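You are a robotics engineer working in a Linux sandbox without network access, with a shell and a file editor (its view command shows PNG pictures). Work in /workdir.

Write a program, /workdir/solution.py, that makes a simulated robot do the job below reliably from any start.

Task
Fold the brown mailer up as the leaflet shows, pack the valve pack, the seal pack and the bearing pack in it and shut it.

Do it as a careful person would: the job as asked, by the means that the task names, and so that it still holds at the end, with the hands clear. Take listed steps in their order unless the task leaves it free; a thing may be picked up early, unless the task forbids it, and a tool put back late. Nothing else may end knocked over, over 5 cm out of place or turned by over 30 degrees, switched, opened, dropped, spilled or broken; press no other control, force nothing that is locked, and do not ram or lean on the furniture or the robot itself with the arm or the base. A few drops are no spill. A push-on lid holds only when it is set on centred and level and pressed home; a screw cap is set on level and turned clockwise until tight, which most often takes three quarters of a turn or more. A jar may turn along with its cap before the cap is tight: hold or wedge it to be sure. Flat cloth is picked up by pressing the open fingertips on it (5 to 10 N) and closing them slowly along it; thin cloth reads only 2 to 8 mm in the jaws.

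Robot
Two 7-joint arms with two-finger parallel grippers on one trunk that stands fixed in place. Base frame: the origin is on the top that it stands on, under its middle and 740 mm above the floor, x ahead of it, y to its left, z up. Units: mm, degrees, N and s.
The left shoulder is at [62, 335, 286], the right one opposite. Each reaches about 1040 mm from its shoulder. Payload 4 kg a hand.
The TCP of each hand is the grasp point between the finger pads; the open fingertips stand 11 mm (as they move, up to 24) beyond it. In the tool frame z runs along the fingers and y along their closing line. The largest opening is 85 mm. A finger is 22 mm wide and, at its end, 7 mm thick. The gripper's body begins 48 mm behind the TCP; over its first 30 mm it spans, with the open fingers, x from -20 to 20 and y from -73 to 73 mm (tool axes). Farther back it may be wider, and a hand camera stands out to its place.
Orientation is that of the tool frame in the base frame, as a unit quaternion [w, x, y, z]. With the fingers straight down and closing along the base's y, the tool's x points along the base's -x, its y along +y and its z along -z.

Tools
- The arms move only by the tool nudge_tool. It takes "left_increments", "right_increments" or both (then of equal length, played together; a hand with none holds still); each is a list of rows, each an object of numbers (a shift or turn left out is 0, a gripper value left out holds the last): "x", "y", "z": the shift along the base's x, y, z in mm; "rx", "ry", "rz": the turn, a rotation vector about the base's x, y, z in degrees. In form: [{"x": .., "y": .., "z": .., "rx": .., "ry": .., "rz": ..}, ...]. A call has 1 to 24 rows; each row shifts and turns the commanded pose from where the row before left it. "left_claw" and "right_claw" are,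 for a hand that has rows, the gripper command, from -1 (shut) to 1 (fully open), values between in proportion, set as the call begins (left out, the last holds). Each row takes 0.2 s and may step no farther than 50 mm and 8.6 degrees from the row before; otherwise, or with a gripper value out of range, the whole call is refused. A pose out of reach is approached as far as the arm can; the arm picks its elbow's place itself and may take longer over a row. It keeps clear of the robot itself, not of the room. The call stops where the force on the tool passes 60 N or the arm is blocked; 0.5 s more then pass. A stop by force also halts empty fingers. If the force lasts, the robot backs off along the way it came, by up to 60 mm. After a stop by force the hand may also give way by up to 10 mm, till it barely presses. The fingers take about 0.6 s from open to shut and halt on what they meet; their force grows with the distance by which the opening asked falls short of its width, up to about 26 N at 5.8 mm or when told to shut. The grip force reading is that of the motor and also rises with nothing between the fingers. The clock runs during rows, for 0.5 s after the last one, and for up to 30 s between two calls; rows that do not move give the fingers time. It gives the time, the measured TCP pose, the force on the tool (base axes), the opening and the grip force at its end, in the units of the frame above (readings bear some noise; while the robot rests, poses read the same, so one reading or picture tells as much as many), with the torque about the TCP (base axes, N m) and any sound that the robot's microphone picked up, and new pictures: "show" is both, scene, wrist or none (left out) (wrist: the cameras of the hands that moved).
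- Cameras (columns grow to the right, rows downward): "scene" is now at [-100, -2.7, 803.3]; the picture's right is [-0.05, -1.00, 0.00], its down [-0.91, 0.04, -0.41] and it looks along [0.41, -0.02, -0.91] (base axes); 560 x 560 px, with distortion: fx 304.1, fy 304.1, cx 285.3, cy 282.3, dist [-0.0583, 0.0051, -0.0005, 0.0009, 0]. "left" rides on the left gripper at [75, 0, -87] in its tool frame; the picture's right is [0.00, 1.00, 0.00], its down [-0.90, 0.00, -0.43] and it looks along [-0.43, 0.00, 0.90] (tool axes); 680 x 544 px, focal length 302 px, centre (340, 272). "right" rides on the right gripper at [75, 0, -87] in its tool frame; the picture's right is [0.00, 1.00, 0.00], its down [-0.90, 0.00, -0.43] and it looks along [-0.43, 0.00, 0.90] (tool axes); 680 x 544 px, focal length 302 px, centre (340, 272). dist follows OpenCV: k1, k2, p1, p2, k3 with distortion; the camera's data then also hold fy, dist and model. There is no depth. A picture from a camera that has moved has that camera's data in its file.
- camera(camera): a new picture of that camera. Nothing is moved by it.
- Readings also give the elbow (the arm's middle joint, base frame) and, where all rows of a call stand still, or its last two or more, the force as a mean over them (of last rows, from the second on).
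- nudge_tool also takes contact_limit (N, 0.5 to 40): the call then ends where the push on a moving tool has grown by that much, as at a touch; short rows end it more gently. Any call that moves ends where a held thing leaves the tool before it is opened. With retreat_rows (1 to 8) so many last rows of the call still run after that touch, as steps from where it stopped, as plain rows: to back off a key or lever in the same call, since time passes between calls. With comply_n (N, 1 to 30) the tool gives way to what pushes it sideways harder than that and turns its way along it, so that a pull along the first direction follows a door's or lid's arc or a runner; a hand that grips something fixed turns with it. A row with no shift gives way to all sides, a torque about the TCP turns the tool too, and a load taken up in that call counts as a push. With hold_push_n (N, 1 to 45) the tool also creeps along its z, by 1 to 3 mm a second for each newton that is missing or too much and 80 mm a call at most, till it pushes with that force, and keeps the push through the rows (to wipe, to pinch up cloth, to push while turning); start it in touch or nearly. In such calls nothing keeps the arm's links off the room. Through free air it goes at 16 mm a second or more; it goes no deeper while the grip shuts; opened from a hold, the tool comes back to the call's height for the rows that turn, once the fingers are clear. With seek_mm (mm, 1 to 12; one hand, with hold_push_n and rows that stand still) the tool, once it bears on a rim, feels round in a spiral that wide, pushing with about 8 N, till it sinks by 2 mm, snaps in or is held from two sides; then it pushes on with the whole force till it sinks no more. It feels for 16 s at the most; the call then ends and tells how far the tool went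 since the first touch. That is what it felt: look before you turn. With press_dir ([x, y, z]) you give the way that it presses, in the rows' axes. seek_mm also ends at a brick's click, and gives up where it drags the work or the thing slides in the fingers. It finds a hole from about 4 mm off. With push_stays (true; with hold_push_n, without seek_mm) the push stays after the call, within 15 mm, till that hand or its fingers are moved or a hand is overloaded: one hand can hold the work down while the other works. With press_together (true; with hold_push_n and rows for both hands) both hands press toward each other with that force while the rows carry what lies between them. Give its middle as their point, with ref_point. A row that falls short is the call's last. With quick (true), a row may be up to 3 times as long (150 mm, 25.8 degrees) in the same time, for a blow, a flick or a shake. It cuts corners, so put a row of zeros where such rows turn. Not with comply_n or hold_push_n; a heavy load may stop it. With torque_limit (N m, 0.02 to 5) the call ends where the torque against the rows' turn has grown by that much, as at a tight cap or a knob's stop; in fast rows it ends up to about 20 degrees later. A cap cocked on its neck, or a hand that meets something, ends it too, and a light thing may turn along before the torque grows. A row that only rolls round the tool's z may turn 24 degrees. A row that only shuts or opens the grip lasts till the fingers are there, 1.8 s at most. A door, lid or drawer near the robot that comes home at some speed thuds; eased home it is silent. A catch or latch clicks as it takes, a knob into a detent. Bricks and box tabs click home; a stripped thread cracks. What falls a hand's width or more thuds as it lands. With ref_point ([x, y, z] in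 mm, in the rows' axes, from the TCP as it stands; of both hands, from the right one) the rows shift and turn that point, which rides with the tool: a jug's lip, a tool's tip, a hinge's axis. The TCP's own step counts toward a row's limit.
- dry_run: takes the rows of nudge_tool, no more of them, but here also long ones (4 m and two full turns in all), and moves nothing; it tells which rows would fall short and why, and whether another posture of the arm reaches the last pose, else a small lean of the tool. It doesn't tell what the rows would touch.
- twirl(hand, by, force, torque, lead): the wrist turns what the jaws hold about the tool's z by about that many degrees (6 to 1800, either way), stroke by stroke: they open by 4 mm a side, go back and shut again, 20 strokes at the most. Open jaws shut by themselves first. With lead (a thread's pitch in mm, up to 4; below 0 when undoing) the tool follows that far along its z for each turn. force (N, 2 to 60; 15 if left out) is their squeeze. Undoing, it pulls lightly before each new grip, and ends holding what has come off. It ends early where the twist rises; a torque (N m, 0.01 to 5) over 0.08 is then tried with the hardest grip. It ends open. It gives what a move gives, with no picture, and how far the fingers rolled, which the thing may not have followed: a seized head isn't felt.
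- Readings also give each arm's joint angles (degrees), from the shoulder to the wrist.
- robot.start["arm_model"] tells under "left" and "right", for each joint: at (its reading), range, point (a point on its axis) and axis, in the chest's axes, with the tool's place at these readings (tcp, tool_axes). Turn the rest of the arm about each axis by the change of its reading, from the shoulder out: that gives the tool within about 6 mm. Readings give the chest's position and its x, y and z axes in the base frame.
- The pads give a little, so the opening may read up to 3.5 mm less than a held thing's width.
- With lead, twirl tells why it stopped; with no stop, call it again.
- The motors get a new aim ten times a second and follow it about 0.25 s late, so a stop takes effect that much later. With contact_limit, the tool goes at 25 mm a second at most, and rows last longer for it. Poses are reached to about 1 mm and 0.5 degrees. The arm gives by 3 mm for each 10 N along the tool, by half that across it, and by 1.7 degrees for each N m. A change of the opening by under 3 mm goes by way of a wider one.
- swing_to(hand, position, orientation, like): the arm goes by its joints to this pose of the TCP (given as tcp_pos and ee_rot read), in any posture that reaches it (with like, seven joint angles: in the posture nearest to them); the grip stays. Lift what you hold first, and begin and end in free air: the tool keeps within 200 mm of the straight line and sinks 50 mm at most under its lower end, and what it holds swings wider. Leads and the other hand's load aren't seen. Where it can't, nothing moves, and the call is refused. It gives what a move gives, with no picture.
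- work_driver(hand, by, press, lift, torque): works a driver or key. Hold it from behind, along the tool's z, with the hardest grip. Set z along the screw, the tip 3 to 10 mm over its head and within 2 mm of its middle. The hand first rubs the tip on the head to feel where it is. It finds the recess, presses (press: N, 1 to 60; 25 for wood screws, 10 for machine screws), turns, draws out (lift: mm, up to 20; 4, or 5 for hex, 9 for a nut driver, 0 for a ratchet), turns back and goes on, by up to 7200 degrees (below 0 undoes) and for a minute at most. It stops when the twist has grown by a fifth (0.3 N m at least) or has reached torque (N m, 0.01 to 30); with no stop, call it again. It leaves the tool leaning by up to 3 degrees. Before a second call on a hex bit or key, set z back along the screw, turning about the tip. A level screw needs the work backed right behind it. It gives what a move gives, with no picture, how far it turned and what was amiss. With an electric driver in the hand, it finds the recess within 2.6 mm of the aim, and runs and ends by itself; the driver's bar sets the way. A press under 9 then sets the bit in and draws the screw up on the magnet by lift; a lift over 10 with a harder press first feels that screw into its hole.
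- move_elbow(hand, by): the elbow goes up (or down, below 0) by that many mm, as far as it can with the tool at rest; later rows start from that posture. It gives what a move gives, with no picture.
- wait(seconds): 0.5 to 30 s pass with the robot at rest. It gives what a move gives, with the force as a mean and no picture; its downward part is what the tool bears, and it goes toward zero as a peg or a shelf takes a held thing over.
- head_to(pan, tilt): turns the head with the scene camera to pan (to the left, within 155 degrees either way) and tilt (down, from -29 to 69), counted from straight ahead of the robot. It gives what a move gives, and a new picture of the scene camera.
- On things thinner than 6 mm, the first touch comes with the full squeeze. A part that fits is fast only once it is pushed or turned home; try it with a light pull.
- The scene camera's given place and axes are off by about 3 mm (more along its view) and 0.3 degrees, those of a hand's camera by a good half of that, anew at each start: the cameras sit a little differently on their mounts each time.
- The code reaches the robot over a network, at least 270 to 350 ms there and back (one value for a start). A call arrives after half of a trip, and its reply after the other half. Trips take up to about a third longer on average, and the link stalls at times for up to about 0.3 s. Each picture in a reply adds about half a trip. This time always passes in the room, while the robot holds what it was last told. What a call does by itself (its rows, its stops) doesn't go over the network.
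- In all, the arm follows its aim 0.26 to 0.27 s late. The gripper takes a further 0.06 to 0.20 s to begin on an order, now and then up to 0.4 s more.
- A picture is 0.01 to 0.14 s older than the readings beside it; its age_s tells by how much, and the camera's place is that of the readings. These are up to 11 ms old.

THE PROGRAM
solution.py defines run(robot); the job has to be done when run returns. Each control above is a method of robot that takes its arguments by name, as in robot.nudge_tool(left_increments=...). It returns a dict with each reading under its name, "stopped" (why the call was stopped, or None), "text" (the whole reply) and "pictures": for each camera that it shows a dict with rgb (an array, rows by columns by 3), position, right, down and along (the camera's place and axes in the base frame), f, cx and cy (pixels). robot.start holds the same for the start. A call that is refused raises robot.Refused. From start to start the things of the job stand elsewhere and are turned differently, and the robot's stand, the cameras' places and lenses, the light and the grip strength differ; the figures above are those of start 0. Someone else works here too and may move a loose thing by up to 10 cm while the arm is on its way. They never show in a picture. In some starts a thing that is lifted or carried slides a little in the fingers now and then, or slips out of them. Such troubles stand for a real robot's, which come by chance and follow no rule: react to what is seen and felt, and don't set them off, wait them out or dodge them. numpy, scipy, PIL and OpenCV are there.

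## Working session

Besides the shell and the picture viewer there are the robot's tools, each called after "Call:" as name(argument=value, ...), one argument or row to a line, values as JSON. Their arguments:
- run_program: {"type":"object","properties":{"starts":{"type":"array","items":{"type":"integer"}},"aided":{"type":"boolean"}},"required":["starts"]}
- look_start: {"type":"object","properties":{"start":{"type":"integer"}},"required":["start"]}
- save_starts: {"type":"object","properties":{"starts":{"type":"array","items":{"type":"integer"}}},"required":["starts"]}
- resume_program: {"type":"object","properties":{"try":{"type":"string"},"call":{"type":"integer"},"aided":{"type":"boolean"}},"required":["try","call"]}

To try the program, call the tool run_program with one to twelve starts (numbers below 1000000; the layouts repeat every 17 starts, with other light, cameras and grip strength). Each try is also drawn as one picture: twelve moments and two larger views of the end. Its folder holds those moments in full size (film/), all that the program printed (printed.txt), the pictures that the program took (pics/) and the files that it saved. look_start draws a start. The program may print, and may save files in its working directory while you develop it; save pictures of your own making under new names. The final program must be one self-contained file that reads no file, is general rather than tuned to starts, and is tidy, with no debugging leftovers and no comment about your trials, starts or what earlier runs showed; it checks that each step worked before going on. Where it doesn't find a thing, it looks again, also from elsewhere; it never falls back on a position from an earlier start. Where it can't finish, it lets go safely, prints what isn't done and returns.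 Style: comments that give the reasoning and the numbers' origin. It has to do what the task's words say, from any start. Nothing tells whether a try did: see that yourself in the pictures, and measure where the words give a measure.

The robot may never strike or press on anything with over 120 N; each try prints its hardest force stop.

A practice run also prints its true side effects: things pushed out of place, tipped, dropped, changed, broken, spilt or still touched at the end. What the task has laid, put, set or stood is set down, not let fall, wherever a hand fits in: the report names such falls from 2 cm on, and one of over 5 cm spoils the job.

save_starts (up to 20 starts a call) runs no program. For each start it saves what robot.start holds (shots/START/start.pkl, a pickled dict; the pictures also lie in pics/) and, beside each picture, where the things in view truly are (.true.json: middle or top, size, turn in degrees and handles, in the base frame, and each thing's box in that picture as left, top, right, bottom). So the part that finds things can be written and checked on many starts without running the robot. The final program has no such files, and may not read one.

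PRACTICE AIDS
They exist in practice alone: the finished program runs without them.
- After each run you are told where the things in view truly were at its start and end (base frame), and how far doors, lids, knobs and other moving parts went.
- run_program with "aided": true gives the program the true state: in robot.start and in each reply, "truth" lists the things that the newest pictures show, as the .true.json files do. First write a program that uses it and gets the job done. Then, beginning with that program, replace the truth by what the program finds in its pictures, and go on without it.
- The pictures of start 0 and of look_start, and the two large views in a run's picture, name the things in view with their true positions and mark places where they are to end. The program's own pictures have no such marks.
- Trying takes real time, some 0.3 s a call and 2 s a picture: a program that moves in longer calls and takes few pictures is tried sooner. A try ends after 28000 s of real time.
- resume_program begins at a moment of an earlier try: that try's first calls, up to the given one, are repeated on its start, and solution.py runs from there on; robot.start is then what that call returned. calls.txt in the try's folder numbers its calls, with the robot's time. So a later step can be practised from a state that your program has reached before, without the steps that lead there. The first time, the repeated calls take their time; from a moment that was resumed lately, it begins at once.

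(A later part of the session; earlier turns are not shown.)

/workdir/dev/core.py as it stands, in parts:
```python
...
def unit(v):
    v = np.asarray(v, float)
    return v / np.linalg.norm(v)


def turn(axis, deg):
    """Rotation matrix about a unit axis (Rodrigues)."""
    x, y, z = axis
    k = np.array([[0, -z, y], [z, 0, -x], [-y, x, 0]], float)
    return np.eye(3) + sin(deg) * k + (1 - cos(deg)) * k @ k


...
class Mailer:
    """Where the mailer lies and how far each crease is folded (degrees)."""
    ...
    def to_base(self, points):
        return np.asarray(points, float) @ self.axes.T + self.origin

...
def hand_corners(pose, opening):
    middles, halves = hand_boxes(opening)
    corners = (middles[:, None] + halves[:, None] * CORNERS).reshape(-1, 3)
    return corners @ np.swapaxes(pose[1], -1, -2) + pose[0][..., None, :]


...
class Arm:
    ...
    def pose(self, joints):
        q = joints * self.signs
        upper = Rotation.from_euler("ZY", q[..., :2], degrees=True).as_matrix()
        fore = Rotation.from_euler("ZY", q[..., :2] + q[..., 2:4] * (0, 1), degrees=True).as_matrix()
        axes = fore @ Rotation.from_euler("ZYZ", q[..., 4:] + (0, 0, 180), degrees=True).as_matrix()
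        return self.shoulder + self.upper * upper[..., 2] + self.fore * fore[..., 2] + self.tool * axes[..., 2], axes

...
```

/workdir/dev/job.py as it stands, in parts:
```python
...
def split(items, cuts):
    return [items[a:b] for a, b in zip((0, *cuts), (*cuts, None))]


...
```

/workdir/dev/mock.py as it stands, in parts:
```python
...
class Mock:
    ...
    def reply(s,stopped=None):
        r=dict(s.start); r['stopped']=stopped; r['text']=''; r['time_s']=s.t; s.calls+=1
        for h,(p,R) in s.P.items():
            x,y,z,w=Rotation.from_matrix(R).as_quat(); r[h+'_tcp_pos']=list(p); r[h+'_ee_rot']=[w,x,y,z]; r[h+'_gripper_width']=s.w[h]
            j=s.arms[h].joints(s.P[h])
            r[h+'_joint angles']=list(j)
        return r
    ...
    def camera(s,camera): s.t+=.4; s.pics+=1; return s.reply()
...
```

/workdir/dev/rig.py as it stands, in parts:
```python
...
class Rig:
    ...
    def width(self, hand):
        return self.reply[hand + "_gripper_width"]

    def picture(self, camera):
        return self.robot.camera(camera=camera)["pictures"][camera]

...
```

Call:
run_program(
  starts=[3,5,6,10,11,13],
  aided=true,
)

```text
start 3: the program ran to its end; ended at 39 s after 4 calls; force stops 0; side effects: none; picture: runs/046_start3/film.png
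truly, at the start (base frame, mm): brown mailer middle [221.0, 333.0, 2.0], turned 111.0 degrees; valve pack middle [210.0, -64.0, 10.0], turned 154.0 degrees; brown mailer inside top [218.0, 331.0, 3.0], turned 111.0 degrees; seal pack middle [130.0, 55.0, 9.0], turned 161.0 degrees; bearing pack middle [66.0, 654.0, 9.0], turned 27.0 degrees; brown mailer left inner wall middle [297.0, 138.0, 2.0], turned to 0.0 degrees (shut 90.0, open 0.0); brown mailer left wall top middle [285.0, 170.0, 2.0], turned to 0.0 degrees (shut 90.0, open 0.0); brown mailer right front ear middle [262.0, 493.0, 2.0], turned to -0.0 degrees (shut 90.0, open 0.0); brown mailer left outer wall middle [272.0, 202.0, 2.0], turned to 0.0 degrees (shut 90.0, open 0.0); brown mailer left front ear middle [360.0, 242.0, 2.0], turned to -0.0 degrees (shut 90.0, open 0.0); brown mailer left back ear middle [180.0, 172.0, 2.0], turned to 0.0 degrees (shut 90.0, open 0.0); brown mailer front wall middle [312.0, 368.0, 2.0], turned to 0.0 degrees (shut 90.0, open 0.0); brown mailer right outer wall middle [170.0, 463.0, 2.0], turned to 0.0 degrees (shut 90.0, open 0.0); brown mailer left lid wing middle [83.0, 149.0, 2.0], turned to 0.0 degrees (shut 90.0, open 0.0)
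truly, at the end (base frame, mm): brown mailer middle [221.0, 333.0, 2.0], turned 111.0 degrees; valve pack middle [210.0, -64.0, 10.0], turned 154.0 degrees; brown mailer inside top [218.0, 331.0, 3.0], turned 111.0 degrees; seal pack middle [130.0, 55.0, 9.0], turned 161.0 degrees; bearing pack middle [66.0, 654.0, 9.0], turned 27.0 degrees; brown mailer left inner wall middle [297.0, 138.0, 2.0], turned to 0.0 degrees (shut 90.0, open 0.0); brown mailer left wall top middle [285.0, 170.0, 2.0], turned to 0.0 degrees (shut 90.0, open 0.0); brown mailer right front ear middle [262.0, 493.0, 2.0], turned to -0.0 degrees (shut 90.0, open 0.0); brown mailer left outer wall middle [272.0, 202.0, 2.0], turned to 0.0 degrees (shut 90.0, open 0.0); brown mailer left front ear middle [360.0, 242.0, 2.0], turned to -0.0 degrees (shut 90.0, open 0.0); brown mailer left back ear middle [180.0, 172.0, 2.0], turned to 0.0 degrees (shut 90.0, open 0.0); brown mailer front wall middle [312.0, 368.0, 2.0], turned to 0.0 degrees (shut 90.0, open 0.0); brown mailer right outer wall middle [170.0, 463.0, 2.0], turned to 0.0 degrees (shut 90.0, open 0.0); brown mailer left lid wing middle [83.0, 149.0, 2.0], turned to 0.0 degrees (shut 90.0, open 0.0)
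truly, parts that move: brown mailer left inner wall turns from 90 (shut) to 0 (open) degrees: 0 at the start, 0 to 0 on the way, 0 at the end; brown mailer left wall top turns from 90 (shut) to 0 (open) degrees: 0 at the start, 0 to 0 on the way, 0 at the end; brown mailer right front ear turns from 90 (shut) to 0 (open) degrees: -0 at the start, -0 to -0 on the way, -0 at the end; brown mailer left outer wall turns from 90 (shut) to 0 (open) degrees: 0 at the start, 0 to 0 on the way, 0 at the end; brown mailer left front ear turns from 90 (shut) to 0 (open) degrees: -0 at the start, -0 to -0 on the way, -0 at the end; brown mailer left back ear turns from 90 (shut) to 0 (open) degrees: 0 at the start, 0 to 0 on the way, 0 at the end; brown mailer front wall turns from 90 (shut) to 0 (open) degrees: 0 at the start, 0 to 0 on the way, 0 at the end; brown mailer right outer wall turns from 90 (shut) to 0 (open) degrees: 0 at the start, 0 to 0 on the way, 0 at the end

start 5: the program ran to its end; ended at 39 s after 4 calls; force stops 0; side effects: none; picture: runs/046_start5/film.png
truly, at the start (base frame, mm): brown mailer middle [253.0, 398.0, 2.0], turned -160.0 degrees; valve pack middle [508.0, 626.0, 10.0], turned -87.0 degrees; brown mailer inside top [254.0, 394.0, 3.0], turned -160.0 degrees; seal pack middle [574.0, 382.0, 9.0], turned -91.0 degrees; bearing pack middle [90.0, 158.0, 9.0], turned 1.0 degrees; leaflet middle [526.0, 15.0, 133.0], turned -129.0 degrees; brown mailer left wall top middle [417.0, 457.0, 2.0], turned to 0.0 degrees (shut 90.0, open 0.0); brown mailer left inner wall middle [450.0, 469.0, 2.0], turned to 0.0 degrees (shut 90.0, open 0.0); brown mailer left outer wall middle [385.0, 445.0, 2.0], turned to 0.0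 degrees (shut 90.0, open 0.0); brown mailer tuck flap middle [351.0, 128.0, 2.0], turned to -0.0 degrees (shut 90.0, open 0.0); brown mailer left back ear middle [413.0, 353.0, 2.0], turned to 0.0 degrees (shut 90.0, open 0.0); brown mailer left front ear middle [347.0, 535.0, 2.0], turned to -0.0 degrees (shut 90.0, open 0.0); brown mailer lid middle [319.0, 215.0, 2.0], turned to -0.0 degrees (shut 90.0, open 0.0); brown mailer left lid wing middle [433.0, 254.0, 2.0], turned to 0.0 degrees (shut 90.0, open 0.0); brown mailer back wall middle [286.0, 306.0, 2.0], turned to -0.0 degrees (shut 90.0, open 0.0); brown mailer front wall middle [220.0, 490.0, 2.0], turned to 0.0 degrees (shut 90.0, open 0.0)
truly, at the end (base frame, mm): brown mailer middle [253.0, 398.0, 2.0], turned -160.0 degrees; valve pack middle [508.0, 626.0, 10.0], turned -87.0 degrees; brown mailer inside top [254.0, 394.0, 3.0], turned -160.0 degrees; seal pack middle [574.0, 382.0, 9.0], turned -91.0 degrees; bearing pack middle [90.0, 158.0, 9.0], turned 1.0 degrees; leaflet middle [526.0, 15.0, 133.0], turned -129.0 degrees; brown mailer left wall top middle [417.0, 457.0, 2.0], turned to 0.0 degrees (shut 90.0, open 0.0); brown mailer left inner wall middle [450.0, 469.0, 2.0], turned to 0.0 degrees (shut 90.0, open 0.0); brown mailer left outer wall middle [385.0, 445.0, 2.0], turned to 0.0 degrees (shut 90.0, open 0.0); brown mailer tuck flap middle [351.0, 128.0, 2.0], turned to -0.0 degrees (shut 90.0, open 0.0); brown mailer left back ear middle [413.0, 353.0, 2.0], turned to 0.0 degrees (shut 90.0, open 0.0); brown mailer left front ear middle [347.0, 535.0, 2.0], turned to -0.0 degrees (shut 90.0, open 0.0); brown mailer lid middle [319.0, 215.0, 2.0], turned to -0.0 degrees (shut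 90.0, open 0.0); brown mailer left lid wing middle [433.0, 254.0, 2.0], turned to 0.0 degrees (shut 90.0, open 0.0); brown mailer back wall middle [286.0, 306.0, 2.0], turned to -0.0 degrees (shut 90.0, open 0.0); brown mailer front wall middle [220.0, 490.0, 2.0], turned to 0.0 degrees (shut 90.0, open 0.0)
truly, parts that move: brown mailer left wall top turns from 90 (shut) to 0 (open) degrees: 0 at the start, 0 to 0 on the way, 0 at the end; brown mailer left inner wall turns from 90 (shut) to 0 (open) degrees: 0 at the start, 0 to 0 on the way, 0 at the end; brown mailer left outer wall turns from 90 (shut) to 0 (open) degrees: 0 at the start, 0 to 0 on the way, 0 at the end; brown mailer tuck flap turns from 90 (shut) to 0 (open) degrees: -0 at the start, -0 to -0 on the way, -0 at the end; brown mailer left back ear turns from 90 (shut) to 0 (open) degrees: 0 at the start, 0 to 0 on the way, 0 at the end; brown mailer left front ear turns from 90 (shut) to 0 (open) degrees: -0 at the start, -0 to -0 on the way, -0 at the end; brown mailer lid turns from 90 (shut) to 0 (open) degrees: -0 at the start, -0 to -0 on the way, -0 at the end; brown mailer left lid wing turns from 90 (shut) to 0 (open) degrees: 0 at the start, 0 to 0 on the way, 0 at the end

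start 6: the program ran to its end; ended at 39 s after 4 calls; force stops 0; side effects: none; picture: runs/046_start6/film.png
truly, at the start (base frame, mm): brown mailer middle [128.0, -138.0, 2.0], turned -92.0 degrees; valve pack middle [91.0, 211.0, 10.0], turned 97.0 degrees; brown mailer inside top [132.0, -139.0, 3.0], turned -92.0 degrees; seal pack middle [377.0, 52.0, 9.0], turned 171.0 degrees; bearing pack middle [250.0, -430.0, 9.0], turned 32.0 degrees; brown mailer left lid wing middle [328.0, -24.0, 2.0], turned to 0.0 degrees (shut 90.0, open 0.0); leaflet middle [572.0, -74.0, 133.0], turned -90.0 degrees; brown mailer tuck flap middle [415.0, -148.0, 2.0], turned to -0.0 degrees (shut 90.0, open 0.0); brown mailer lid middle [322.0, -145.0, 2.0], turned to -0.0 degrees (shut 90.0, open 0.0); brown mailer left back ear middle [229.0, -7.0, 2.0], turned to 0.0 degrees (shut 90.0, open 0.0); brown mailer back wall middle [226.0, -142.0, 2.0], turned to -0.0 degrees (shut 90.0, open 0.0); brown mailer left outer wall middle [133.0, 2.0, 2.0], turned to 0.0 degrees (shut 90.0, open 0.0); brown mailer left wall top middle [134.0, 36.0, 2.0], turned to 0.0 degrees (shut 90.0, open 0.0); brown mailer left inner wall middle [135.0, 71.0, 2.0], turned to 0.0 degrees (shut 90.0, open 0.0); brown mailer right lid wing middle [320.0, -265.0, 2.0], turned to 0.0 degrees (shut 90.0, open 0.0); brown mailer right back ear middle [220.0, -276.0, 2.0], turned to 0.0 degrees (shut 90.0, open 0.0)
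truly, at the end (base frame, mm): brown mailer middle [128.0, -138.0, 2.0], turned -92.0 degrees; valve pack middle [91.0, 211.0, 10.0], turned 97.0 degrees; brown mailer inside top [132.0, -139.0, 3.0], turned -92.0 degrees; seal pack middle [377.0, 52.0, 9.0], turned 171.0 degrees; bearing pack middle [250.0, -430.0, 9.0], turned 32.0 degrees; brown mailer left lid wing middle [328.0, -24.0, 2.0], turned to 0.0 degrees (shut 90.0, open 0.0); leaflet middle [572.0, -74.0, 133.0], turned -90.0 degrees; brown mailer tuck flap middle [415.0, -148.0, 2.0], turned to -0.0 degrees (shut 90.0, open 0.0); brown mailer lid middle [322.0, -145.0, 2.0], turned to -0.0 degrees (shut 90.0, open 0.0); brown mailer left back ear middle [229.0, -7.0, 2.0], turned to 0.0 degrees (shut 90.0, open 0.0); brown mailer back wall middle [226.0, -142.0, 2.0], turned to -0.0 degrees (shut 90.0, open 0.0); brown mailer left outer wall middle [133.0, 2.0, 2.0], turned to 0.0 degrees (shut 90.0, open 0.0); brown mailer left wall top middle [134.0, 36.0, 2.0], turned to 0.0 degrees (shut 90.0, open 0.0); brown mailer left inner wall middle [135.0, 71.0, 2.0], turned to 0.0 degrees (shut 90.0, open 0.0); brown mailer right lid wing middle [320.0, -265.0, 2.0], turned to 0.0 degrees (shut 90.0, open 0.0); brown mailer right back ear middle [220.0, -276.0, 2.0], turned to 0.0 degrees (shut 90.0, open 0.0)
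truly, parts that move: brown mailer left lid wing turns from 90 (shut) to 0 (open) degrees: 0 at the start, 0 to 0 on the way, 0 at the end; brown mailer tuck flap turns from 90 (shut) to 0 (open) degrees: -0 at the start, -0 to -0 on the way, -0 at the end; brown mailer lid turns from 90 (shut) to 0 (open) degrees: -0 at the start, -0 to -0 on the way, -0 at the end; brown mailer left back ear turns from 90 (shut) to 0 (open) degrees: 0 at the start, 0 to 0 on the way, 0 at the end; brown mailer back wall turns from 90 (shut) to 0 (open) degrees: -0 at the start, -0 to -0 on the way, -0 at the end; brown mailer left outer wall turns from 90 (shut) to 0 (open) degrees: 0 at the start, 0 to 0 on the way, 0 at the end; brown mailer left wall top turns from 90 (shut) to 0 (open) degrees: 0 at the start, 0 to 0 on the way, 0 at the end; brown mailer left inner wall turns from 90 (shut) to 0 (open) degrees: 0 at the start, 0 to 0 on the way, 0 at the end

start 10: the program ran to its end; ended at 39 s after 4 calls; force stops 0; side effects: none; picture: runs/046_start10/film.png
truly, at the start (base frame, mm): brown mailer middle [185.0, -153.0, 2.0], turned -85.0 degrees; valve pack middle [43.0, 184.0, 10.0], turned -47.0 degrees; brown mailer inside top [189.0, -153.0, 3.0], turned -85.0 degrees; seal pack middle [245.0, 156.0, 9.0], turned 175.0 degrees; bearing pack middle [254.0, -447.0, 9.0], turned -15.0 degrees; brown mailer left lid wing middle [370.0, -16.0, 2.0], turned to 0.0 degrees (shut 90.0, open 0.0); brown mailer lid middle [379.0, -136.0, 2.0], turned to -0.0 degrees (shut 90.0, open 0.0); brown mailer left back ear middle [270.0, -11.0, 2.0], turned to 0.0 degrees (shut 90.0, open 0.0); brown mailer tuck flap middle [472.0, -128.0, 2.0],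 turned to -0.0 degrees (shut 90.0, open 0.0); brown mailer back wall middle [283.0, -145.0, 2.0], turned to -0.0 degrees (shut 90.0, open 0.0); brown mailer left outer wall middle [173.0, -14.0, 2.0], turned to 0.0 degrees (shut 90.0, open 0.0); brown mailer right lid wing middle [391.0, -256.0, 2.0], turned to 0.0 degrees (shut 90.0, open 0.0); leaflet middle [602.0, -231.0, 133.0], turned -93.0 degrees; brown mailer left wall top middle [170.0, 21.0, 2.0], turned to 0.0 degrees (shut 90.0, open 0.0); brown mailer left inner wall middle [167.0, 55.0, 2.0], turned to 0.0 degrees (shut 90.0, open 0.0); brown mailer right back ear middle [294.0, -279.0, 2.0], turned to 0.0 degrees (shut 90.0, open 0.0)
truly, at the end (base frame, mm): brown mailer middle [185.0, -153.0, 2.0], turned -85.0 degrees; valve pack middle [43.0, 184.0, 10.0], turned -47.0 degrees; brown mailer inside top [189.0, -153.0, 3.0], turned -85.0 degrees; seal pack middle [245.0, 156.0, 9.0], turned 175.0 degrees; bearing pack middle [254.0, -447.0, 9.0], turned -15.0 degrees; brown mailer left lid wing middle [370.0, -16.0, 2.0], turned to 0.0 degrees (shut 90.0, open 0.0); brown mailer lid middle [379.0, -136.0, 2.0], turned to -0.0 degrees (shut 90.0, open 0.0); brown mailer left back ear middle [270.0, -11.0, 2.0], turned to 0.0 degrees (shut 90.0, open 0.0); brown mailer tuck flap middle [472.0, -128.0, 2.0], turned to -0.0 degrees (shut 90.0, open 0.0); brown mailer back wall middle [283.0, -145.0, 2.0], turned to -0.0 degrees (shut 90.0, open 0.0); brown mailer left outer wall middle [173.0, -14.0, 2.0], turned to 0.0 degrees (shut 90.0, open 0.0); brown mailer right lid wing middle [391.0, -256.0, 2.0], turned to 0.0 degrees (shut 90.0, open 0.0); leaflet middle [602.0, -231.0, 133.0], turned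 -93.0 degrees; brown mailer left wall top middle [170.0, 21.0, 2.0], turned to 0.0 degrees (shut 90.0, open 0.0); brown mailer left inner wall middle [167.0, 55.0, 2.0], turned to 0.0 degrees (shut 90.0, open 0.0); brown mailer right back ear middle [294.0, -279.0, 2.0], turned to 0.0 degrees (shut 90.0, open 0.0)
truly, parts that move: brown mailer left lid wing turns from 90 (shut) to 0 (open) degrees: 0 at the start, 0 to 0 on the way, 0 at the end; brown mailer lid turns from 90 (shut) to 0 (open) degrees: -0 at the start, -0 to -0 on the way, -0 at the end; brown mailer left back ear turns from 90 (shut) to 0 (open) degrees: 0 at the start, 0 to 0 on the way, 0 at the end; brown mailer tuck flap turns from 90 (shut) to 0 (open) degrees: -0 at the start, -0 to -0 on the way, -0 at the end; brown mailer back wall turns from 90 (shut) to 0 (open) degrees: -0 at the start, -0 to -0 on the way, -0 at the end; brown mailer left outer wall turns from 90 (shut) to 0 (open) degrees: 0 at the start, 0 to 0 on the way, 0 at the end; brown mailer right lid wing turns from 90 (shut) to 0 (open) degrees: 0 at the start, 0 to 0 on the way, 0 at the end; brown mailer left wall top turns from 90 (shut) to 0 (open) degrees: 0 at the start, 0 to 0 on the way, 0 at the end

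start 11: the program ran to its end; ended at 38 s after 4 calls; force stops 0; side effects: none; picture: runs/046_start11/film.png
truly, at the start (base frame, mm): brown mailer middle [233.0, -239.0, 2.0], turned 81.0 degrees; valve pack middle [247.0, -588.0, 10.0], turned -51.0 degrees; brown mailer inside top [229.0, -238.0, 3.0], turned 81.0 degrees; seal pack middle [-7.0, -600.0, 9.0], turned 140.0 degrees; bearing pack middle [121.0, 103.0, 9.0], turned 162.0 degrees; brown mailer left front ear middle [307.0, -387.0, 2.0], turned to -0.0 degrees (shut 90.0, open 0.0); brown mailer left inner wall middle [200.0, -445.0, 2.0], turned to 0.0 degrees (shut 90.0, open 0.0); brown mailer left wall top middle [205.0, -411.0, 2.0], turned to 0.0 degrees (shut 90.0, open 0.0); brown mailer front wall middle [329.0, -254.0, 2.0], turned to 0.0 degrees (shut 90.0, open 0.0); brown mailer left outer wall middle [211.0, -377.0, 2.0], turned to 0.0 degrees (shut 90.0, open 0.0); brown mailer right front ear middle [349.0, -121.0, 2.0], turned to -0.0 degrees (shut 90.0, open 0.0); brown mailer right inner wall middle [266.0, -32.0, 2.0], turned to 0.0 degrees (shut 90.0, open 0.0); brown mailer right wall top middle [260.0, -66.0, 2.0], turned to 0.0 degrees (shut 90.0, open 0.0); brown mailer right outer wall middle [255.0, -101.0, 2.0], turned to 0.0 degrees (shut 90.0, open 0.0); brown mailer left back ear middle [116.0, -357.0, 2.0], turned to 0.0 degrees (shut 90.0, open 0.0)
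truly, at the end (base frame, mm): brown mailer middle [233.0, -239.0, 2.0], turned 81.0 degrees; valve pack middle [247.0, -588.0, 10.0], turned -51.0 degrees; brown mailer inside top [229.0, -238.0, 3.0], turned 81.0 degrees; seal pack middle [-7.0, -600.0, 9.0], turned 140.0 degrees; bearing pack middle [121.0, 103.0, 9.0], turned 162.0 degrees; brown mailer left front ear middle [307.0, -387.0, 2.0], turned to -0.0 degrees (shut 90.0, open 0.0); brown mailer left inner wall middle [200.0, -445.0, 2.0], turned to 0.0 degrees (shut 90.0, open 0.0); brown mailer left wall top middle [205.0, -411.0, 2.0], turned to 0.0 degrees (shut 90.0, open 0.0); brown mailer front wall middle [329.0, -254.0, 2.0], turned to 0.0 degrees (shut 90.0, open 0.0); brown mailer left outer wall middle [211.0, -377.0, 2.0], turned to 0.0 degrees (shut 90.0, open 0.0); brown mailer right front ear middle [349.0, -121.0, 2.0], turned to -0.0 degrees (shut 90.0, open 0.0); brown mailer right inner wall middle [266.0, -32.0, 2.0], turned to 0.0 degrees (shut 90.0, open 0.0); brown mailer right wall top middle [260.0, -66.0, 2.0], turned to 0.0 degrees (shut 90.0, open 0.0); brown mailer right outer wall middle [255.0, -101.0, 2.0], turned to 0.0 degrees (shut 90.0, open 0.0); brown mailer left back ear middle [116.0, -357.0, 2.0], turned to 0.0 degrees (shut 90.0, open 0.0)
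truly, parts that move: brown mailer left front ear turns from 90 (shut) to 0 (open) degrees: -0 at the start, -0 to -0 on the way, -0 at the end; brown mailer left inner wall turns from 90 (shut) to 0 (open) degrees: 0 at the start, 0 to 0 on the way, 0 at the end; brown mailer left wall top turns from 90 (shut) to 0 (open) degrees: 0 at the start, 0 to 0 on the way, 0 at the end; brown mailer front wall turns from 90 (shut) to 0 (open) degrees: 0 at the start, 0 to 0 on the way, 0 at the end; brown mailer left outer wall turns from 90 (shut) to 0 (open) degrees: 0 at the start, 0 to 0 on the way, 0 at the end; brown mailer right front ear turns from 90 (shut) to 0 (open) degrees: -0 at the start, -0 to -0 on the way, -0 at the end; brown mailer right inner wall turns from 90 (shut) to 0 (open) degrees: 0 at the start, 0 to 0 on the way, 0 at the end; brown mailer right wall top turns from 90 (shut) to 0 (open) degrees: 0 at the start, 0 to 0 on the way, 0 at the end

start 13: the program ran to its end; ended at 39 s after 4 calls; force stops 0; side effects: none; picture: runs/046_start13/film.png
truly, at the start (base frame, mm): brown mailer middle [244.0, 449.0, 2.0], turned -147.0 degrees; valve pack middle [528.0, 603.0, 10.0], turned -179.0 degrees; brown mailer inside top [246.0, 446.0, 3.0], turned -147.0 degrees; seal pack middle [533.0, 455.0, 9.0], turned 157.0 degrees; bearing pack middle [167.0, 127.0, 9.0], turned -71.0 degrees; brown mailer left inner wall middle [420.0, 562.0, 2.0], turned to 0.0 degrees (shut 90.0, open 0.0); brown mailer left wall top middle [391.0, 544.0, 2.0], turned to 0.0 degrees (shut 90.0, open 0.0); brown mailer left outer wall middle [361.0, 525.0, 2.0], turned to 0.0 degrees (shut 90.0, open 0.0); leaflet middle [591.0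, 112.0, 133.0], turned -123.0 degrees; brown mailer left front ear middle [305.0, 604.0, 2.0], turned to -0.0 degrees (shut 90.0, open 0.0); brown mailer left back ear middle [409.0, 441.0, 2.0], turned to 0.0 degrees (shut 90.0, open 0.0); brown mailer tuck flap middle [399.0, 208.0, 2.0], turned to -0.0 degrees (shut 90.0, open 0.0); brown mailer right lid wing middle [248.0, 219.0, 2.0], turned to 0.0 degrees (shut 90.0, open 0.0); brown mailer left lid wing middle [451.0, 350.0, 2.0], turned to 0.0 degrees (shut 90.0, open 0.0); brown mailer front wall middle [191.0, 532.0, 2.0], turned to 0.0 degrees (shut 90.0, open 0.0); brown mailer lid middle [349.0, 286.0, 2.0], turned to -0.0 degrees (shut 90.0, open 0.0)
truly, at the end (base frame, mm): brown mailer middle [244.0, 449.0, 2.0], turned -147.0 degrees; valve pack middle [528.0, 603.0, 10.0], turned -179.0 degrees; brown mailer inside top [246.0, 446.0, 3.0], turned -147.0 degrees; seal pack middle [533.0, 455.0, 9.0], turned 157.0 degrees; bearing pack middle [167.0, 127.0, 9.0], turned -71.0 degrees; brown mailer left inner wall middle [420.0, 562.0, 2.0], turned to 0.0 degrees (shut 90.0, open 0.0); brown mailer left wall top middle [391.0, 544.0, 2.0], turned to 0.0 degrees (shut 90.0, open 0.0); brown mailer left outer wall middle [361.0, 525.0, 2.0], turned to 0.0 degrees (shut 90.0, open 0.0); leaflet middle [591.0, 112.0, 133.0], turned -123.0 degrees; brown mailer left front ear middle [305.0, 604.0, 2.0], turned to -0.0 degrees (shut 90.0, open 0.0); brown mailer left back ear middle [409.0, 441.0, 2.0], turned to 0.0 degrees (shut 90.0, open 0.0); brown mailer tuck flap middle [399.0, 208.0, 2.0], turned to -0.0 degrees (shut 90.0, open 0.0); brown mailer right lid wing middle [248.0, 219.0, 2.0],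 turned to 0.0 degrees (shut 90.0, open 0.0); brown mailer left lid wing middle [451.0, 350.0, 2.0], turned to 0.0 degrees (shut 90.0, open 0.0); brown mailer front wall middle [191.0, 532.0, 2.0], turned to 0.0 degrees (shut 90.0, open 0.0); brown mailer lid middle [349.0, 286.0, 2.0], turned to -0.0 degrees (shut 90.0, open 0.0)
truly, parts that move: brown mailer left inner wall turns from 90 (shut) to 0 (open) degrees: 0 at the start, 0 to 0 on the way, 0 at the end; brown mailer left wall top turns from 90 (shut) to 0 (open) degrees: 0 at the start, 0 to 0 on the way, 0 at the end; brown mailer left outer wall turns from 90 (shut) to 0 (open) degrees: 0 at the start, 0 to 0 on the way, 0 at the end; brown mailer left front ear turns from 90 (shut) to 0 (open) degrees: -0 at the start, -0 to -0 on the way, -0 at the end; brown mailer left back ear turns from 90 (shut) to 0 (open) degrees: 0 at the start, 0 to 0 on the way, 0 at the end; brown mailer tuck flap turns from 90 (shut) to 0 (open) degrees: -0 at the start, -0 to -0 on the way, -0 at the end; brown mailer right lid wing turns from 90 (shut) to 0 (open) degrees: 0 at the start, 0 to 0 on the way, 0 at the end; brown mailer left lid wing turns from 90 (shut) to 0 (open) degrees: 0 at the start, 0 to 0 on the way, 0 at the end
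```

```bash
cd /workdir; ls -la --time-style=full-iso runs/04[6-9]*/views.pkl runs/05*/views.pkl
```

```text
-rw-r--r-- 1 agent agent 6006484 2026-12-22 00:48:53.839961412 +0000 runs/046_start10/views.pkl
-rw-r--r-- 1 agent agent 6004760 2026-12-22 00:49:18.755962271 +0000 runs/046_start11/views.pkl
-rw-r--r-- 1 agent agent 6006553 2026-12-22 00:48:52.435961364 +0000 runs/046_start13/views.pkl
-rw-r--r-- 1 agent agent 6004843 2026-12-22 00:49:17.175962217 +0000 runs/046_start3/views.pkl
-rw-r--r-- 1 agent agent 6006210 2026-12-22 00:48:52.255961358 +0000 runs/046_start5/views.pkl
-rw-r--r-- 1 agent agent 6006405 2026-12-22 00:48:53.663961406 +0000 runs/046_start6/views.pklls: cannot access 'runs/05*/views.pkl': No such file or directory
```

```bash
cd /workdir; python3 -c "
import pickle,numpy as np
from PIL import Image
W=Image.new('RGB',(420*4,420*3))
for r,n in enumerate((3,5,6)):
    v=pickle.load(open(f'runs/046_start{n}/views.pkl','rb'))
    for c,x in enumerate(v): W.paste(Image.fromarray(x['pictures']['scene']['rgb']).resize((420,420)),(c*420,r*420))
W.save('pics/m.png')
s=v[0]; print(s.keys()); print({k:(x if k!='rgb' else x.shape) for k,x in v[1]['pictures']['scene'].items()}); print({k:(x if k!='rgb' else x.shape) for k,x in s['pictures']['left'].items()}); print(s['arm_model']['left']); print(v[1].keys())
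"
```

```text
dict_keys(['stopped', 'text', 'time_s', 'left_tcp_pos', 'left_ee_rot', 'left_contact_force', 'left_torque', 'left_gripper_width', 'left_gripper_force', 'left_joint angles', 'left_elbow', 'right_tcp_pos', 'right_ee_rot', 'right_contact_force', 'right_torque', 'right_gripper_width', 'right_gripper_force', 'right_joint angles', 'right_elbow', 'chest position', 'chest axes', 'head pan, tilt', 'truth', 'pictures', 'arm_model'])
{'position': array([-137.1,  -62.5,  809.4]), 'right': array([-0.9388, -0.3443,  0.    ]), 'down': array([-0.2983,  0.8134, -0.4994]), 'along': array([ 0.172 , -0.4689, -0.8663]), 'f': 299.5, 'cx': 285.3, 'cy': 282.3, 'fy': 299.4, 'dist': array([-0.0583,  0.0051, -0.0005,  0.0009,  0.    ]), 'model': 'radial', 'age_s': 0.032, 'rgb': (560, 560, 3)}
{'position': array([300.5, -11. , 327.1]), 'right': array([-1.e-03,  1.e+00, -5.e-04]), 'down': array([0.9029, 0.0012, 0.4299]), 'along': array([ 0.4299,  0.    , -0.9029]), 'f': 302.5, 'cx': 340.0, 'cy': 272.0, 'age_s': 0.046, 'rgb': (544, 680, 3)}
{'at': [48.38, 24.46, 1.99, 87.94, -0.89, 67.61, 133.74], 'range': [[-175.0, 175.0], [-126.0, 126.0], [-175.0, 175.0], [2.0, 145.0], [-175.0, 175.0], [-117.0, 117.0], [-175.0, 175.0]], 'point': [[60.0, 330.0, -128.3], [64.0, 333.6, 0.0], [126.6, 272.7, 191.5], [179.8, 203.2, 383.0], [308.5, 59.6, 303.5], [376.1, -11.2, 263.1], [376.0, -11.4, 95.7]], 'axis': [[0.0, 0.0, -1.0], [0.7476, 0.6641, 0.0], [0.275, -0.3095, 0.9103], [0.7262, 0.6873, 0.0143], [0.6396, -0.6678, -0.3808], [0.7222, 0.6917, 0.0], [0.0001, 0.0, -1.0]], 'slides': [False, False, False, False, False, False, False], 'tcp': [376.0, -11.4, -46.4], 'tool_axes': [[-1.0, -0.0003, -0.0001], [-0.0003, 1.0, 0.0], [0.0001, 0.0, -1.0]]}
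dict_keys(['stopped', 'text', 'time_s', 'left_tcp_pos', 'left_ee_rot', 'left_contact_force', 'left_torque', 'left_gripper_width', 'left_gripper_force', 'left_joint angles', 'left_elbow', 'right_tcp_pos', 'right_ee_rot', 'right_contact_force', 'right_torque', 'right_gripper_width', 'right_gripper_force', 'right_joint angles', 'right_elbow', 'chest position', 'chest axes', 'head pan, tilt', 'truth', 'pictures'])
```

View /workdir/pics/m.png

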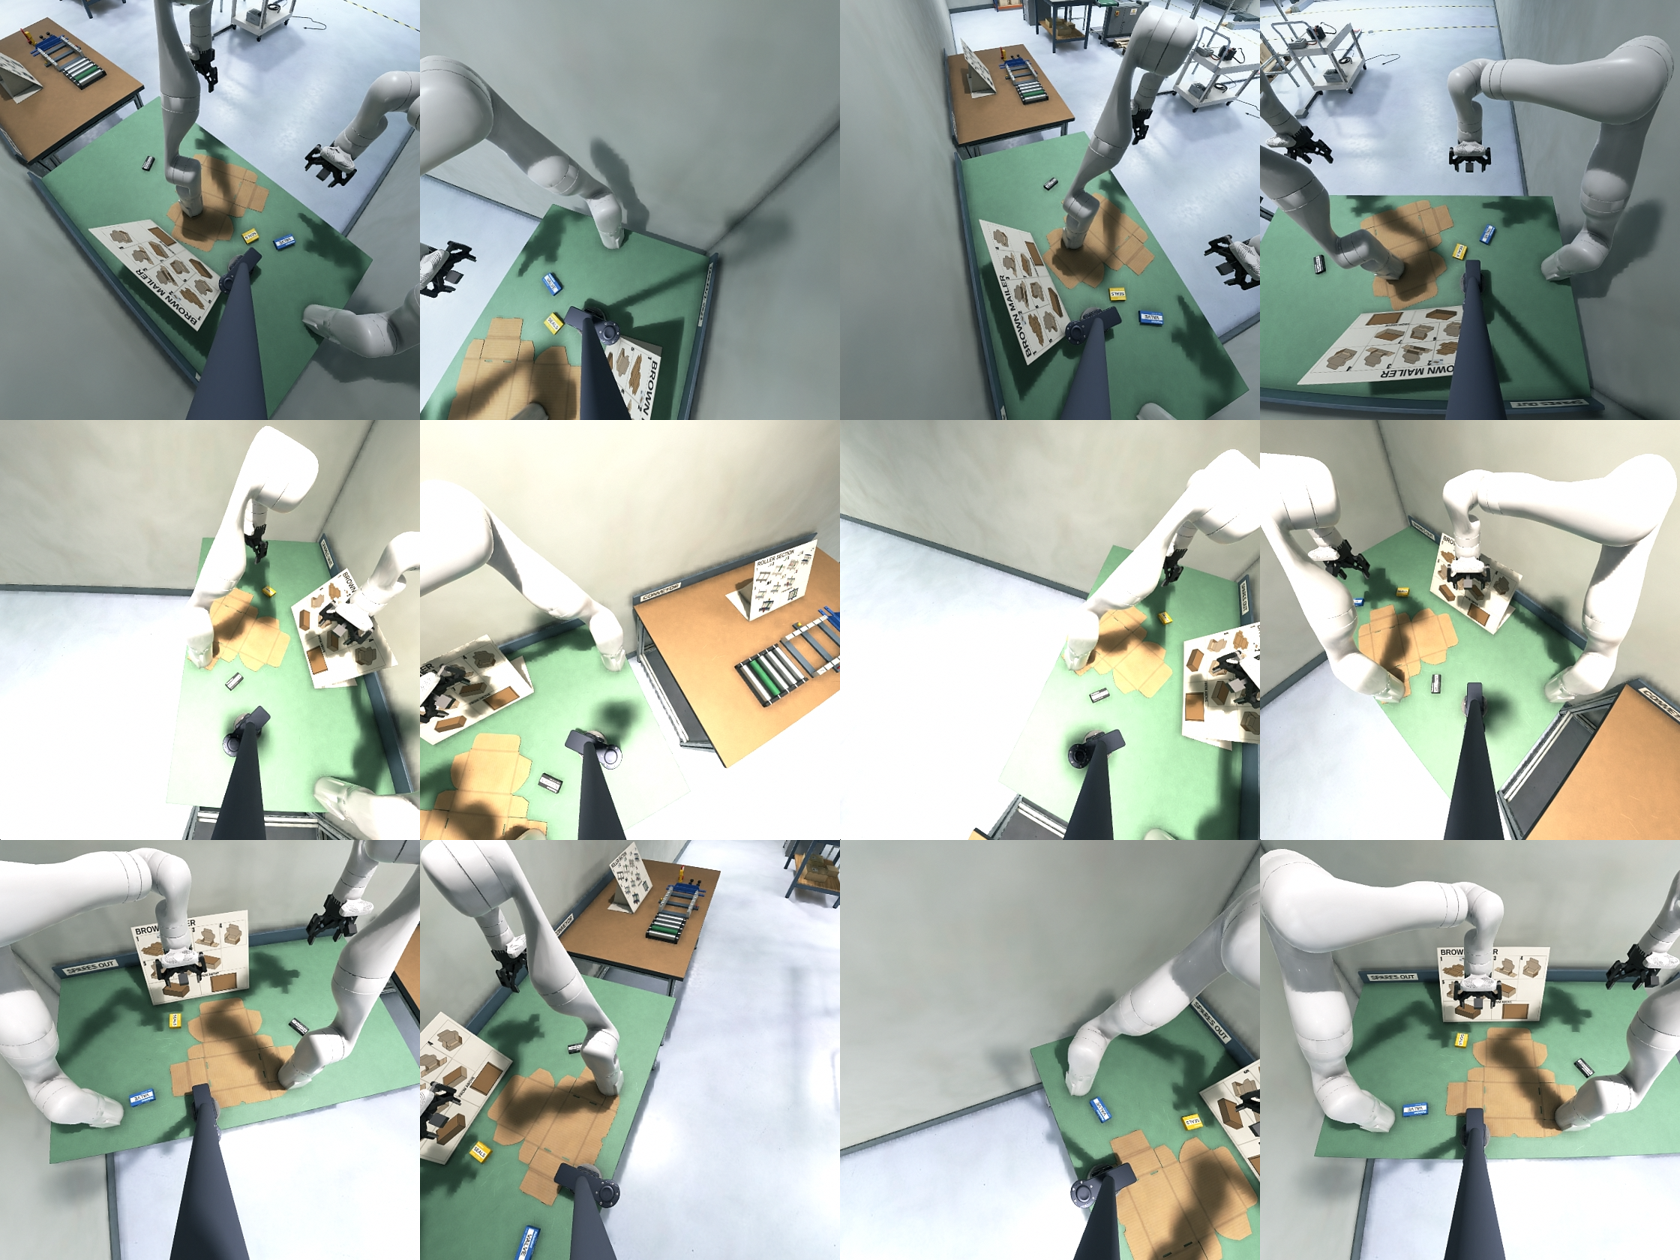

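```bash
cd /workdir && cat > dev/see.py <<'E'

# ------------------------------------------------------------------ seeing

CAMERAS_ON = ("scene", *HANDS)
ROUND = np.array([p for p in itertools.product((-1, 0, 1), repeat=3) if any(p)], float)
ROUND /= np.linalg.norm(ROUND, axis=1)[:, None]


def joint_points(start, reply, hand):
    """Where an arm's seven joints are, from its joint readings."""
    model = start["arm_model"][hand]
    points, axes = np.array(model["point"], float), np.array(model["axis"], float)
    for k, angle in enumerate(np.subtract(reply[hand + "_joint angles"], model["at"])):
        spin = turn(unit(axes[k]), angle)
        points[k:], axes[k:] = (points[k:] - points[k]) @ spin.T + points[k], axes[k:] @ spin.T
    return points @ np.array(start["chest axes"]) + start["chest position"]


def robot_parts(rig, camera):
    """The robot as convex sets of points, a little too big, without what lies behind this camera."""
    links = [((10, 0, 0), (10, 0, 130), 62), ((-15, 0, 0), (-75, 0, 690), 36)] * 1
    parts = []
    for hand in HANDS:
        joints = joint_points(rig.robot.start, rig.reply, hand)
        chain = [joints[0] * (1, 1, 0), *joints[1:]]
        links += zip(chain, chain[1:], (62, 72, 68, 66, 56, 54))
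        corners = hand_corners(rig.pose(hand), float(round(rig.width(hand)))).reshape(-1, 8, 3)
        middles = corners.mean(1, keepdims=True)
        parts += list(corners + 2.5 * (corners - middles) / np.abs(corners - middles).max((1, 2), keepdims=True))
        if hand == camera:
            del links[-2:], parts[-18:-12]
    return parts + [np.vstack([a + r * ROUND, b + r * ROUND]) for a, b, r in links]


class View:
    """A picture without lens distortion, and what its pixels show by their colour."""

    def __init__(self, camera, picture, mount, parts):
        self.camera, self.rgb = camera, picture["rgb"]
        self.focal, self.centre = np.array([picture["f"], picture.get("fy", picture["f"])]), np.array([picture["cx"], picture["cy"]])
        self.given = np.array(picture["position"], float), np.column_stack([picture[k] for k in ("right", "down", "along")])
        self.remount(mount)
        if "dist" in picture:
            lens = np.vstack([np.column_stack([np.diag(self.focal), self.centre - HALF]), W])
            self.rgb = cv2.undistort(self.rgb, lens, np.array(picture["dist"], float))
        self.hidden = self.drawn([cv2.convexHull(self.project(p).astype(np.float32)) for p in parts
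                                  if (self.local(p)[:, 2] > 15).any()])
        red, green, blue = np.moveaxis(cv2.GaussianBlur(self.rgb.astype(np.float32), (0, 0), 0.8), -1, 0)
        self.light = red + green + blue
        self.warm, self.green, self.blue = (x / (self.light + 20) for x in (2 * red - green - blue, 2 * green - red - blue, 2 * blue - red - green))

    def remount(self, mount):
        """Correct the camera's given place by a shift (mm) and a turn (degrees) in its own axes."""
        place, axes = self.given
        self.place, self.axes = place + axes @ mount[:3], axes @ Rotation.from_rotvec(mount[3:], degrees=True).as_matrix()

    def local(self, points):
        return (points - self.place) @ self.axes

    def project(self, points):
        local = self.local(points)
        return local[..., :2] / np.maximum(local[..., 2:], 8) * self.focal + self.centre - HALF

    def drawn(self, polygons):
        mask = np.zeros(self.rgb.shape[:2], np.uint8)
        for polygon in polygons:
            cv2.fillPoly(mask, [(np.clip(polygon, -8000, 8000) * 8).round().astype(np.int32)], 1, shift=3)
        return mask

    def sample(self, image, pixels, outside=0):
        pixels = pixels.astype(np.float32)
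        return cv2.remap(image.astype(np.float32), pixels[..., 0], pixels[..., 1], cv2.INTER_LINEAR, borderValue=outside)

HALF = 0.5
E
cat > dev/lib.py <<'E'
import sys,json,pickle,time,glob,os
os.chdir('/workdir')
for f in os.environ.get('PARTS','core rig plans see').split(): exec(compile(open(f'dev/{f}.py').read(),f,'exec'))
from PIL import Image
np.set_printoptions(precision=2,suppress=True,linewidth=200)
class Rb: pass
def load(n):
    r=Rb(); r.start=pickle.load(open(f'shots/{n}/start.pkl','rb')); T={}
    for c in ('scene','left','right'):
        for t in json.load(open(f'shots/{n}/pics/000_{c}.true.json'))['things']: T[t['name']]=t
    m=T['brown mailer']; return r,T,Mailer(*m['centre'][:2],m['yaw'])
def sheet(ims,cols,w,name='pics/m.png'):
    h=int(w*ims[0].shape[0]/ims[0].shape[1]); S=Image.new('RGB',(w*cols,h*-(-len(ims)//cols)))
    for i,im in enumerate(ims): S.paste(Image.fromarray(im).resize((w,h)),((i%cols)*w,(i//cols)*h))
    S.save(name)
E
cat > dev/v1.py <<'E'
exec(open('/workdir/dev/lib.py').read())
ims=[]
for n in range(17):
    r,T,M=load(n); rig=Rig(r); line=f'{n:2d}'
    for c in CAMERAS_ON:
        v=View(c,r.start['pictures'][c],np.zeros(6),robot_parts(rig,c))
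        m=v.drawn([v.project(M.to_base(M.on(k,[(*q,3) for q in p[3]]))) for k,p in PANELS.items()])
        ins=(cv2.erode(m,np.ones((9,9)))>0)&(v.hidden==0); ring=(cv2.dilate(m,np.ones((25,25)))>0)&(cv2.dilate(m,np.ones((11,11)))==0)&(v.hidden==0)&(v.green>0.03)&(v.warm<.1)
        if ins.sum()>300: line+=f' |{c[0]} card w{np.percentile(v.warm[ins],[3,50])} g{np.percentile(v.green[ins],97):.2f} tab g{np.percentile(v.green[ring],[3,50])} w{np.percentile(v.warm[ring],90):.2f}'
        if n in(0,5):
            im=v.rgb.copy(); im[v.hidden>0]=im[v.hidden>0]*.6+(100,0,100); ims.append(cv2.resize(im,(560,500)))
    print(line)
sheet(ims,3,520)
E
python3 dev/v1.py
```

```text
 0 |s card w[0.1  0.22] g0.11 tab g[0.06 0.19] w-0.04 |l card w[0.2  0.23] g0.06 tab g[0.13 0.17] w-0.06 |r card w[0.2  0.23] g0.05 tab g[0.14 0.15] w-0.08
 1 |s card w[0.21 0.26] g0.06 tab g[0.06 0.18] w-0.09 |l card w[0.24 0.28] g0.04 tab g[0.16 0.19] w-0.07 |r card w[0.22 0.27] g0.05 tab g[0.16 0.18] w-0.09
 2 |s card w[0.23 0.25] g0.05 tab g[0.08 0.15] w-0.01 |l card w[0.17 0.21] g0.06 tab g[0.04 0.13] w-0.07 |r card w[0.22 0.25] g0.06 tab g[0.14 0.15] w-0.05
 3 |s card w[0.14 0.19] g0.06 tab g[0.06 0.15] w-0.13 |l card w[0.19 0.22] g0.03 tab g[0.11 0.16] w-0.08 |r card w[0.2  0.22] g0.03 tab g[0.11 0.12] w-0.09
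 4 |s card w[0.19 0.25] g0.05 tab g[0.07 0.15] w-0.09 |l card w[0.2  0.23] g0.04 tab g[0.13 0.18] w-0.09 |r card w[0.21 0.23] g0.04 tab g[0.13 0.16] w-0.08
 5 |s card w[0.1  0.19] g0.10 tab g[0.06 0.16] w-0.04 |l card w[0.15 0.2 ] g0.05 tab g[0.1  0.12] w-0.01 |r card w[0.15 0.21] g0.04 tab g[0.08 0.13] w-0.01
 6 |s card w[0.17 0.21] g0.05 tab g[0.06 0.15] w-0.08 |l card w[0.17 0.2 ] g0.04 tab g[0.1  0.13] w-0.10 |r card w[0.12 0.21] g0.04 tab g[0.11 0.13] w-0.09
 7 |s card w[0.19 0.22] g0.06 tab g[0.13 0.17] w-0.09 |l card w[0.2  0.23] g0.05 tab g[0.18 0.2 ] w-0.13 |r card w[0.14 0.18] g0.06 tab g[0.12 0.16] w-0.11
 8 |s card w[0.25 0.27] g0.03 tab g[0.05 0.18] w-0.05 |l card w[0.19 0.21] g0.06 tab g[0.13 0.19] w-0.09 |r card w[0.21 0.24] g0.04 tab g[0.15 0.16] w-0.09
 9 |s card w[0.25 0.26] g0.03 tab g[0.14 0.18] w-0.09 |l card w[0.07 0.22] g0.11 tab g[0.17 0.19] w-0.11 |r card w[0.19 0.21] g0.06 tab g[0.16 0.16] w-0.10
10 |s card w[0.17 0.21] g0.07 tab g[0.04 0.18] w-0.09 |l card w[0.11 0.2 ] g0.06 tab g[0.1  0.16] w-0.06 |r card w[0.23 0.24] g0.05 tab g[0.04 0.21] w-0.10
11 |s card w[0.22 0.24] g0.04 tab g[0.1  0.17] w-0.09 |l card w[0.2  0.21] g0.04 tab g[0.03 0.16] w-0.09 |r card w[0.21 0.23] g0.04 tab g[0.15 0.16] w-0.10
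12 |s card w[0.15 0.17] g0.05 tab g[0.06 0.16] w-0.11 |l card w[0.16 0.2 ] g0.04 tab g[0.03 0.11] w-0.07 |r card w[0.14 0.17] g0.04 tab g[0.1 0.1] w-0.09
13 |s card w[0.19 0.24] g0.05 tab g[0.13 0.17] w-0.09 |l card w[0.14 0.17] g0.05 tab g[0.1  0.14] w-0.08 |r card w[0.1  0.13] g0.04 tab g[0.09 0.12] w-0.10
14 |s card w[0.16 0.2 ] g0.06 tab g[0.09 0.18] w-0.07 |l card w[0.17 0.19] g0.06 tab g[0.04 0.11] w-0.04
15 |s card w[0.16 0.18] g0.05 tab g[0.09 0.15] w-0.13 |l card w[0.17 0.21] g0.03 tab g[0.13 0.16] w-0.12 |r card w[0.18 0.2 ] g0.03 tab g[0.11 0.15] w-0.12
16 |s card w[0.14 0.17] g0.04 tab g[0.1  0.15] w-0.13 |l card w[0.12 0.15] g0.04 tab g[0.11 0.19] w-0.18 |r card w[0.14 0.16] g0.04 tab g[0.11 0.14] w-0.16
```

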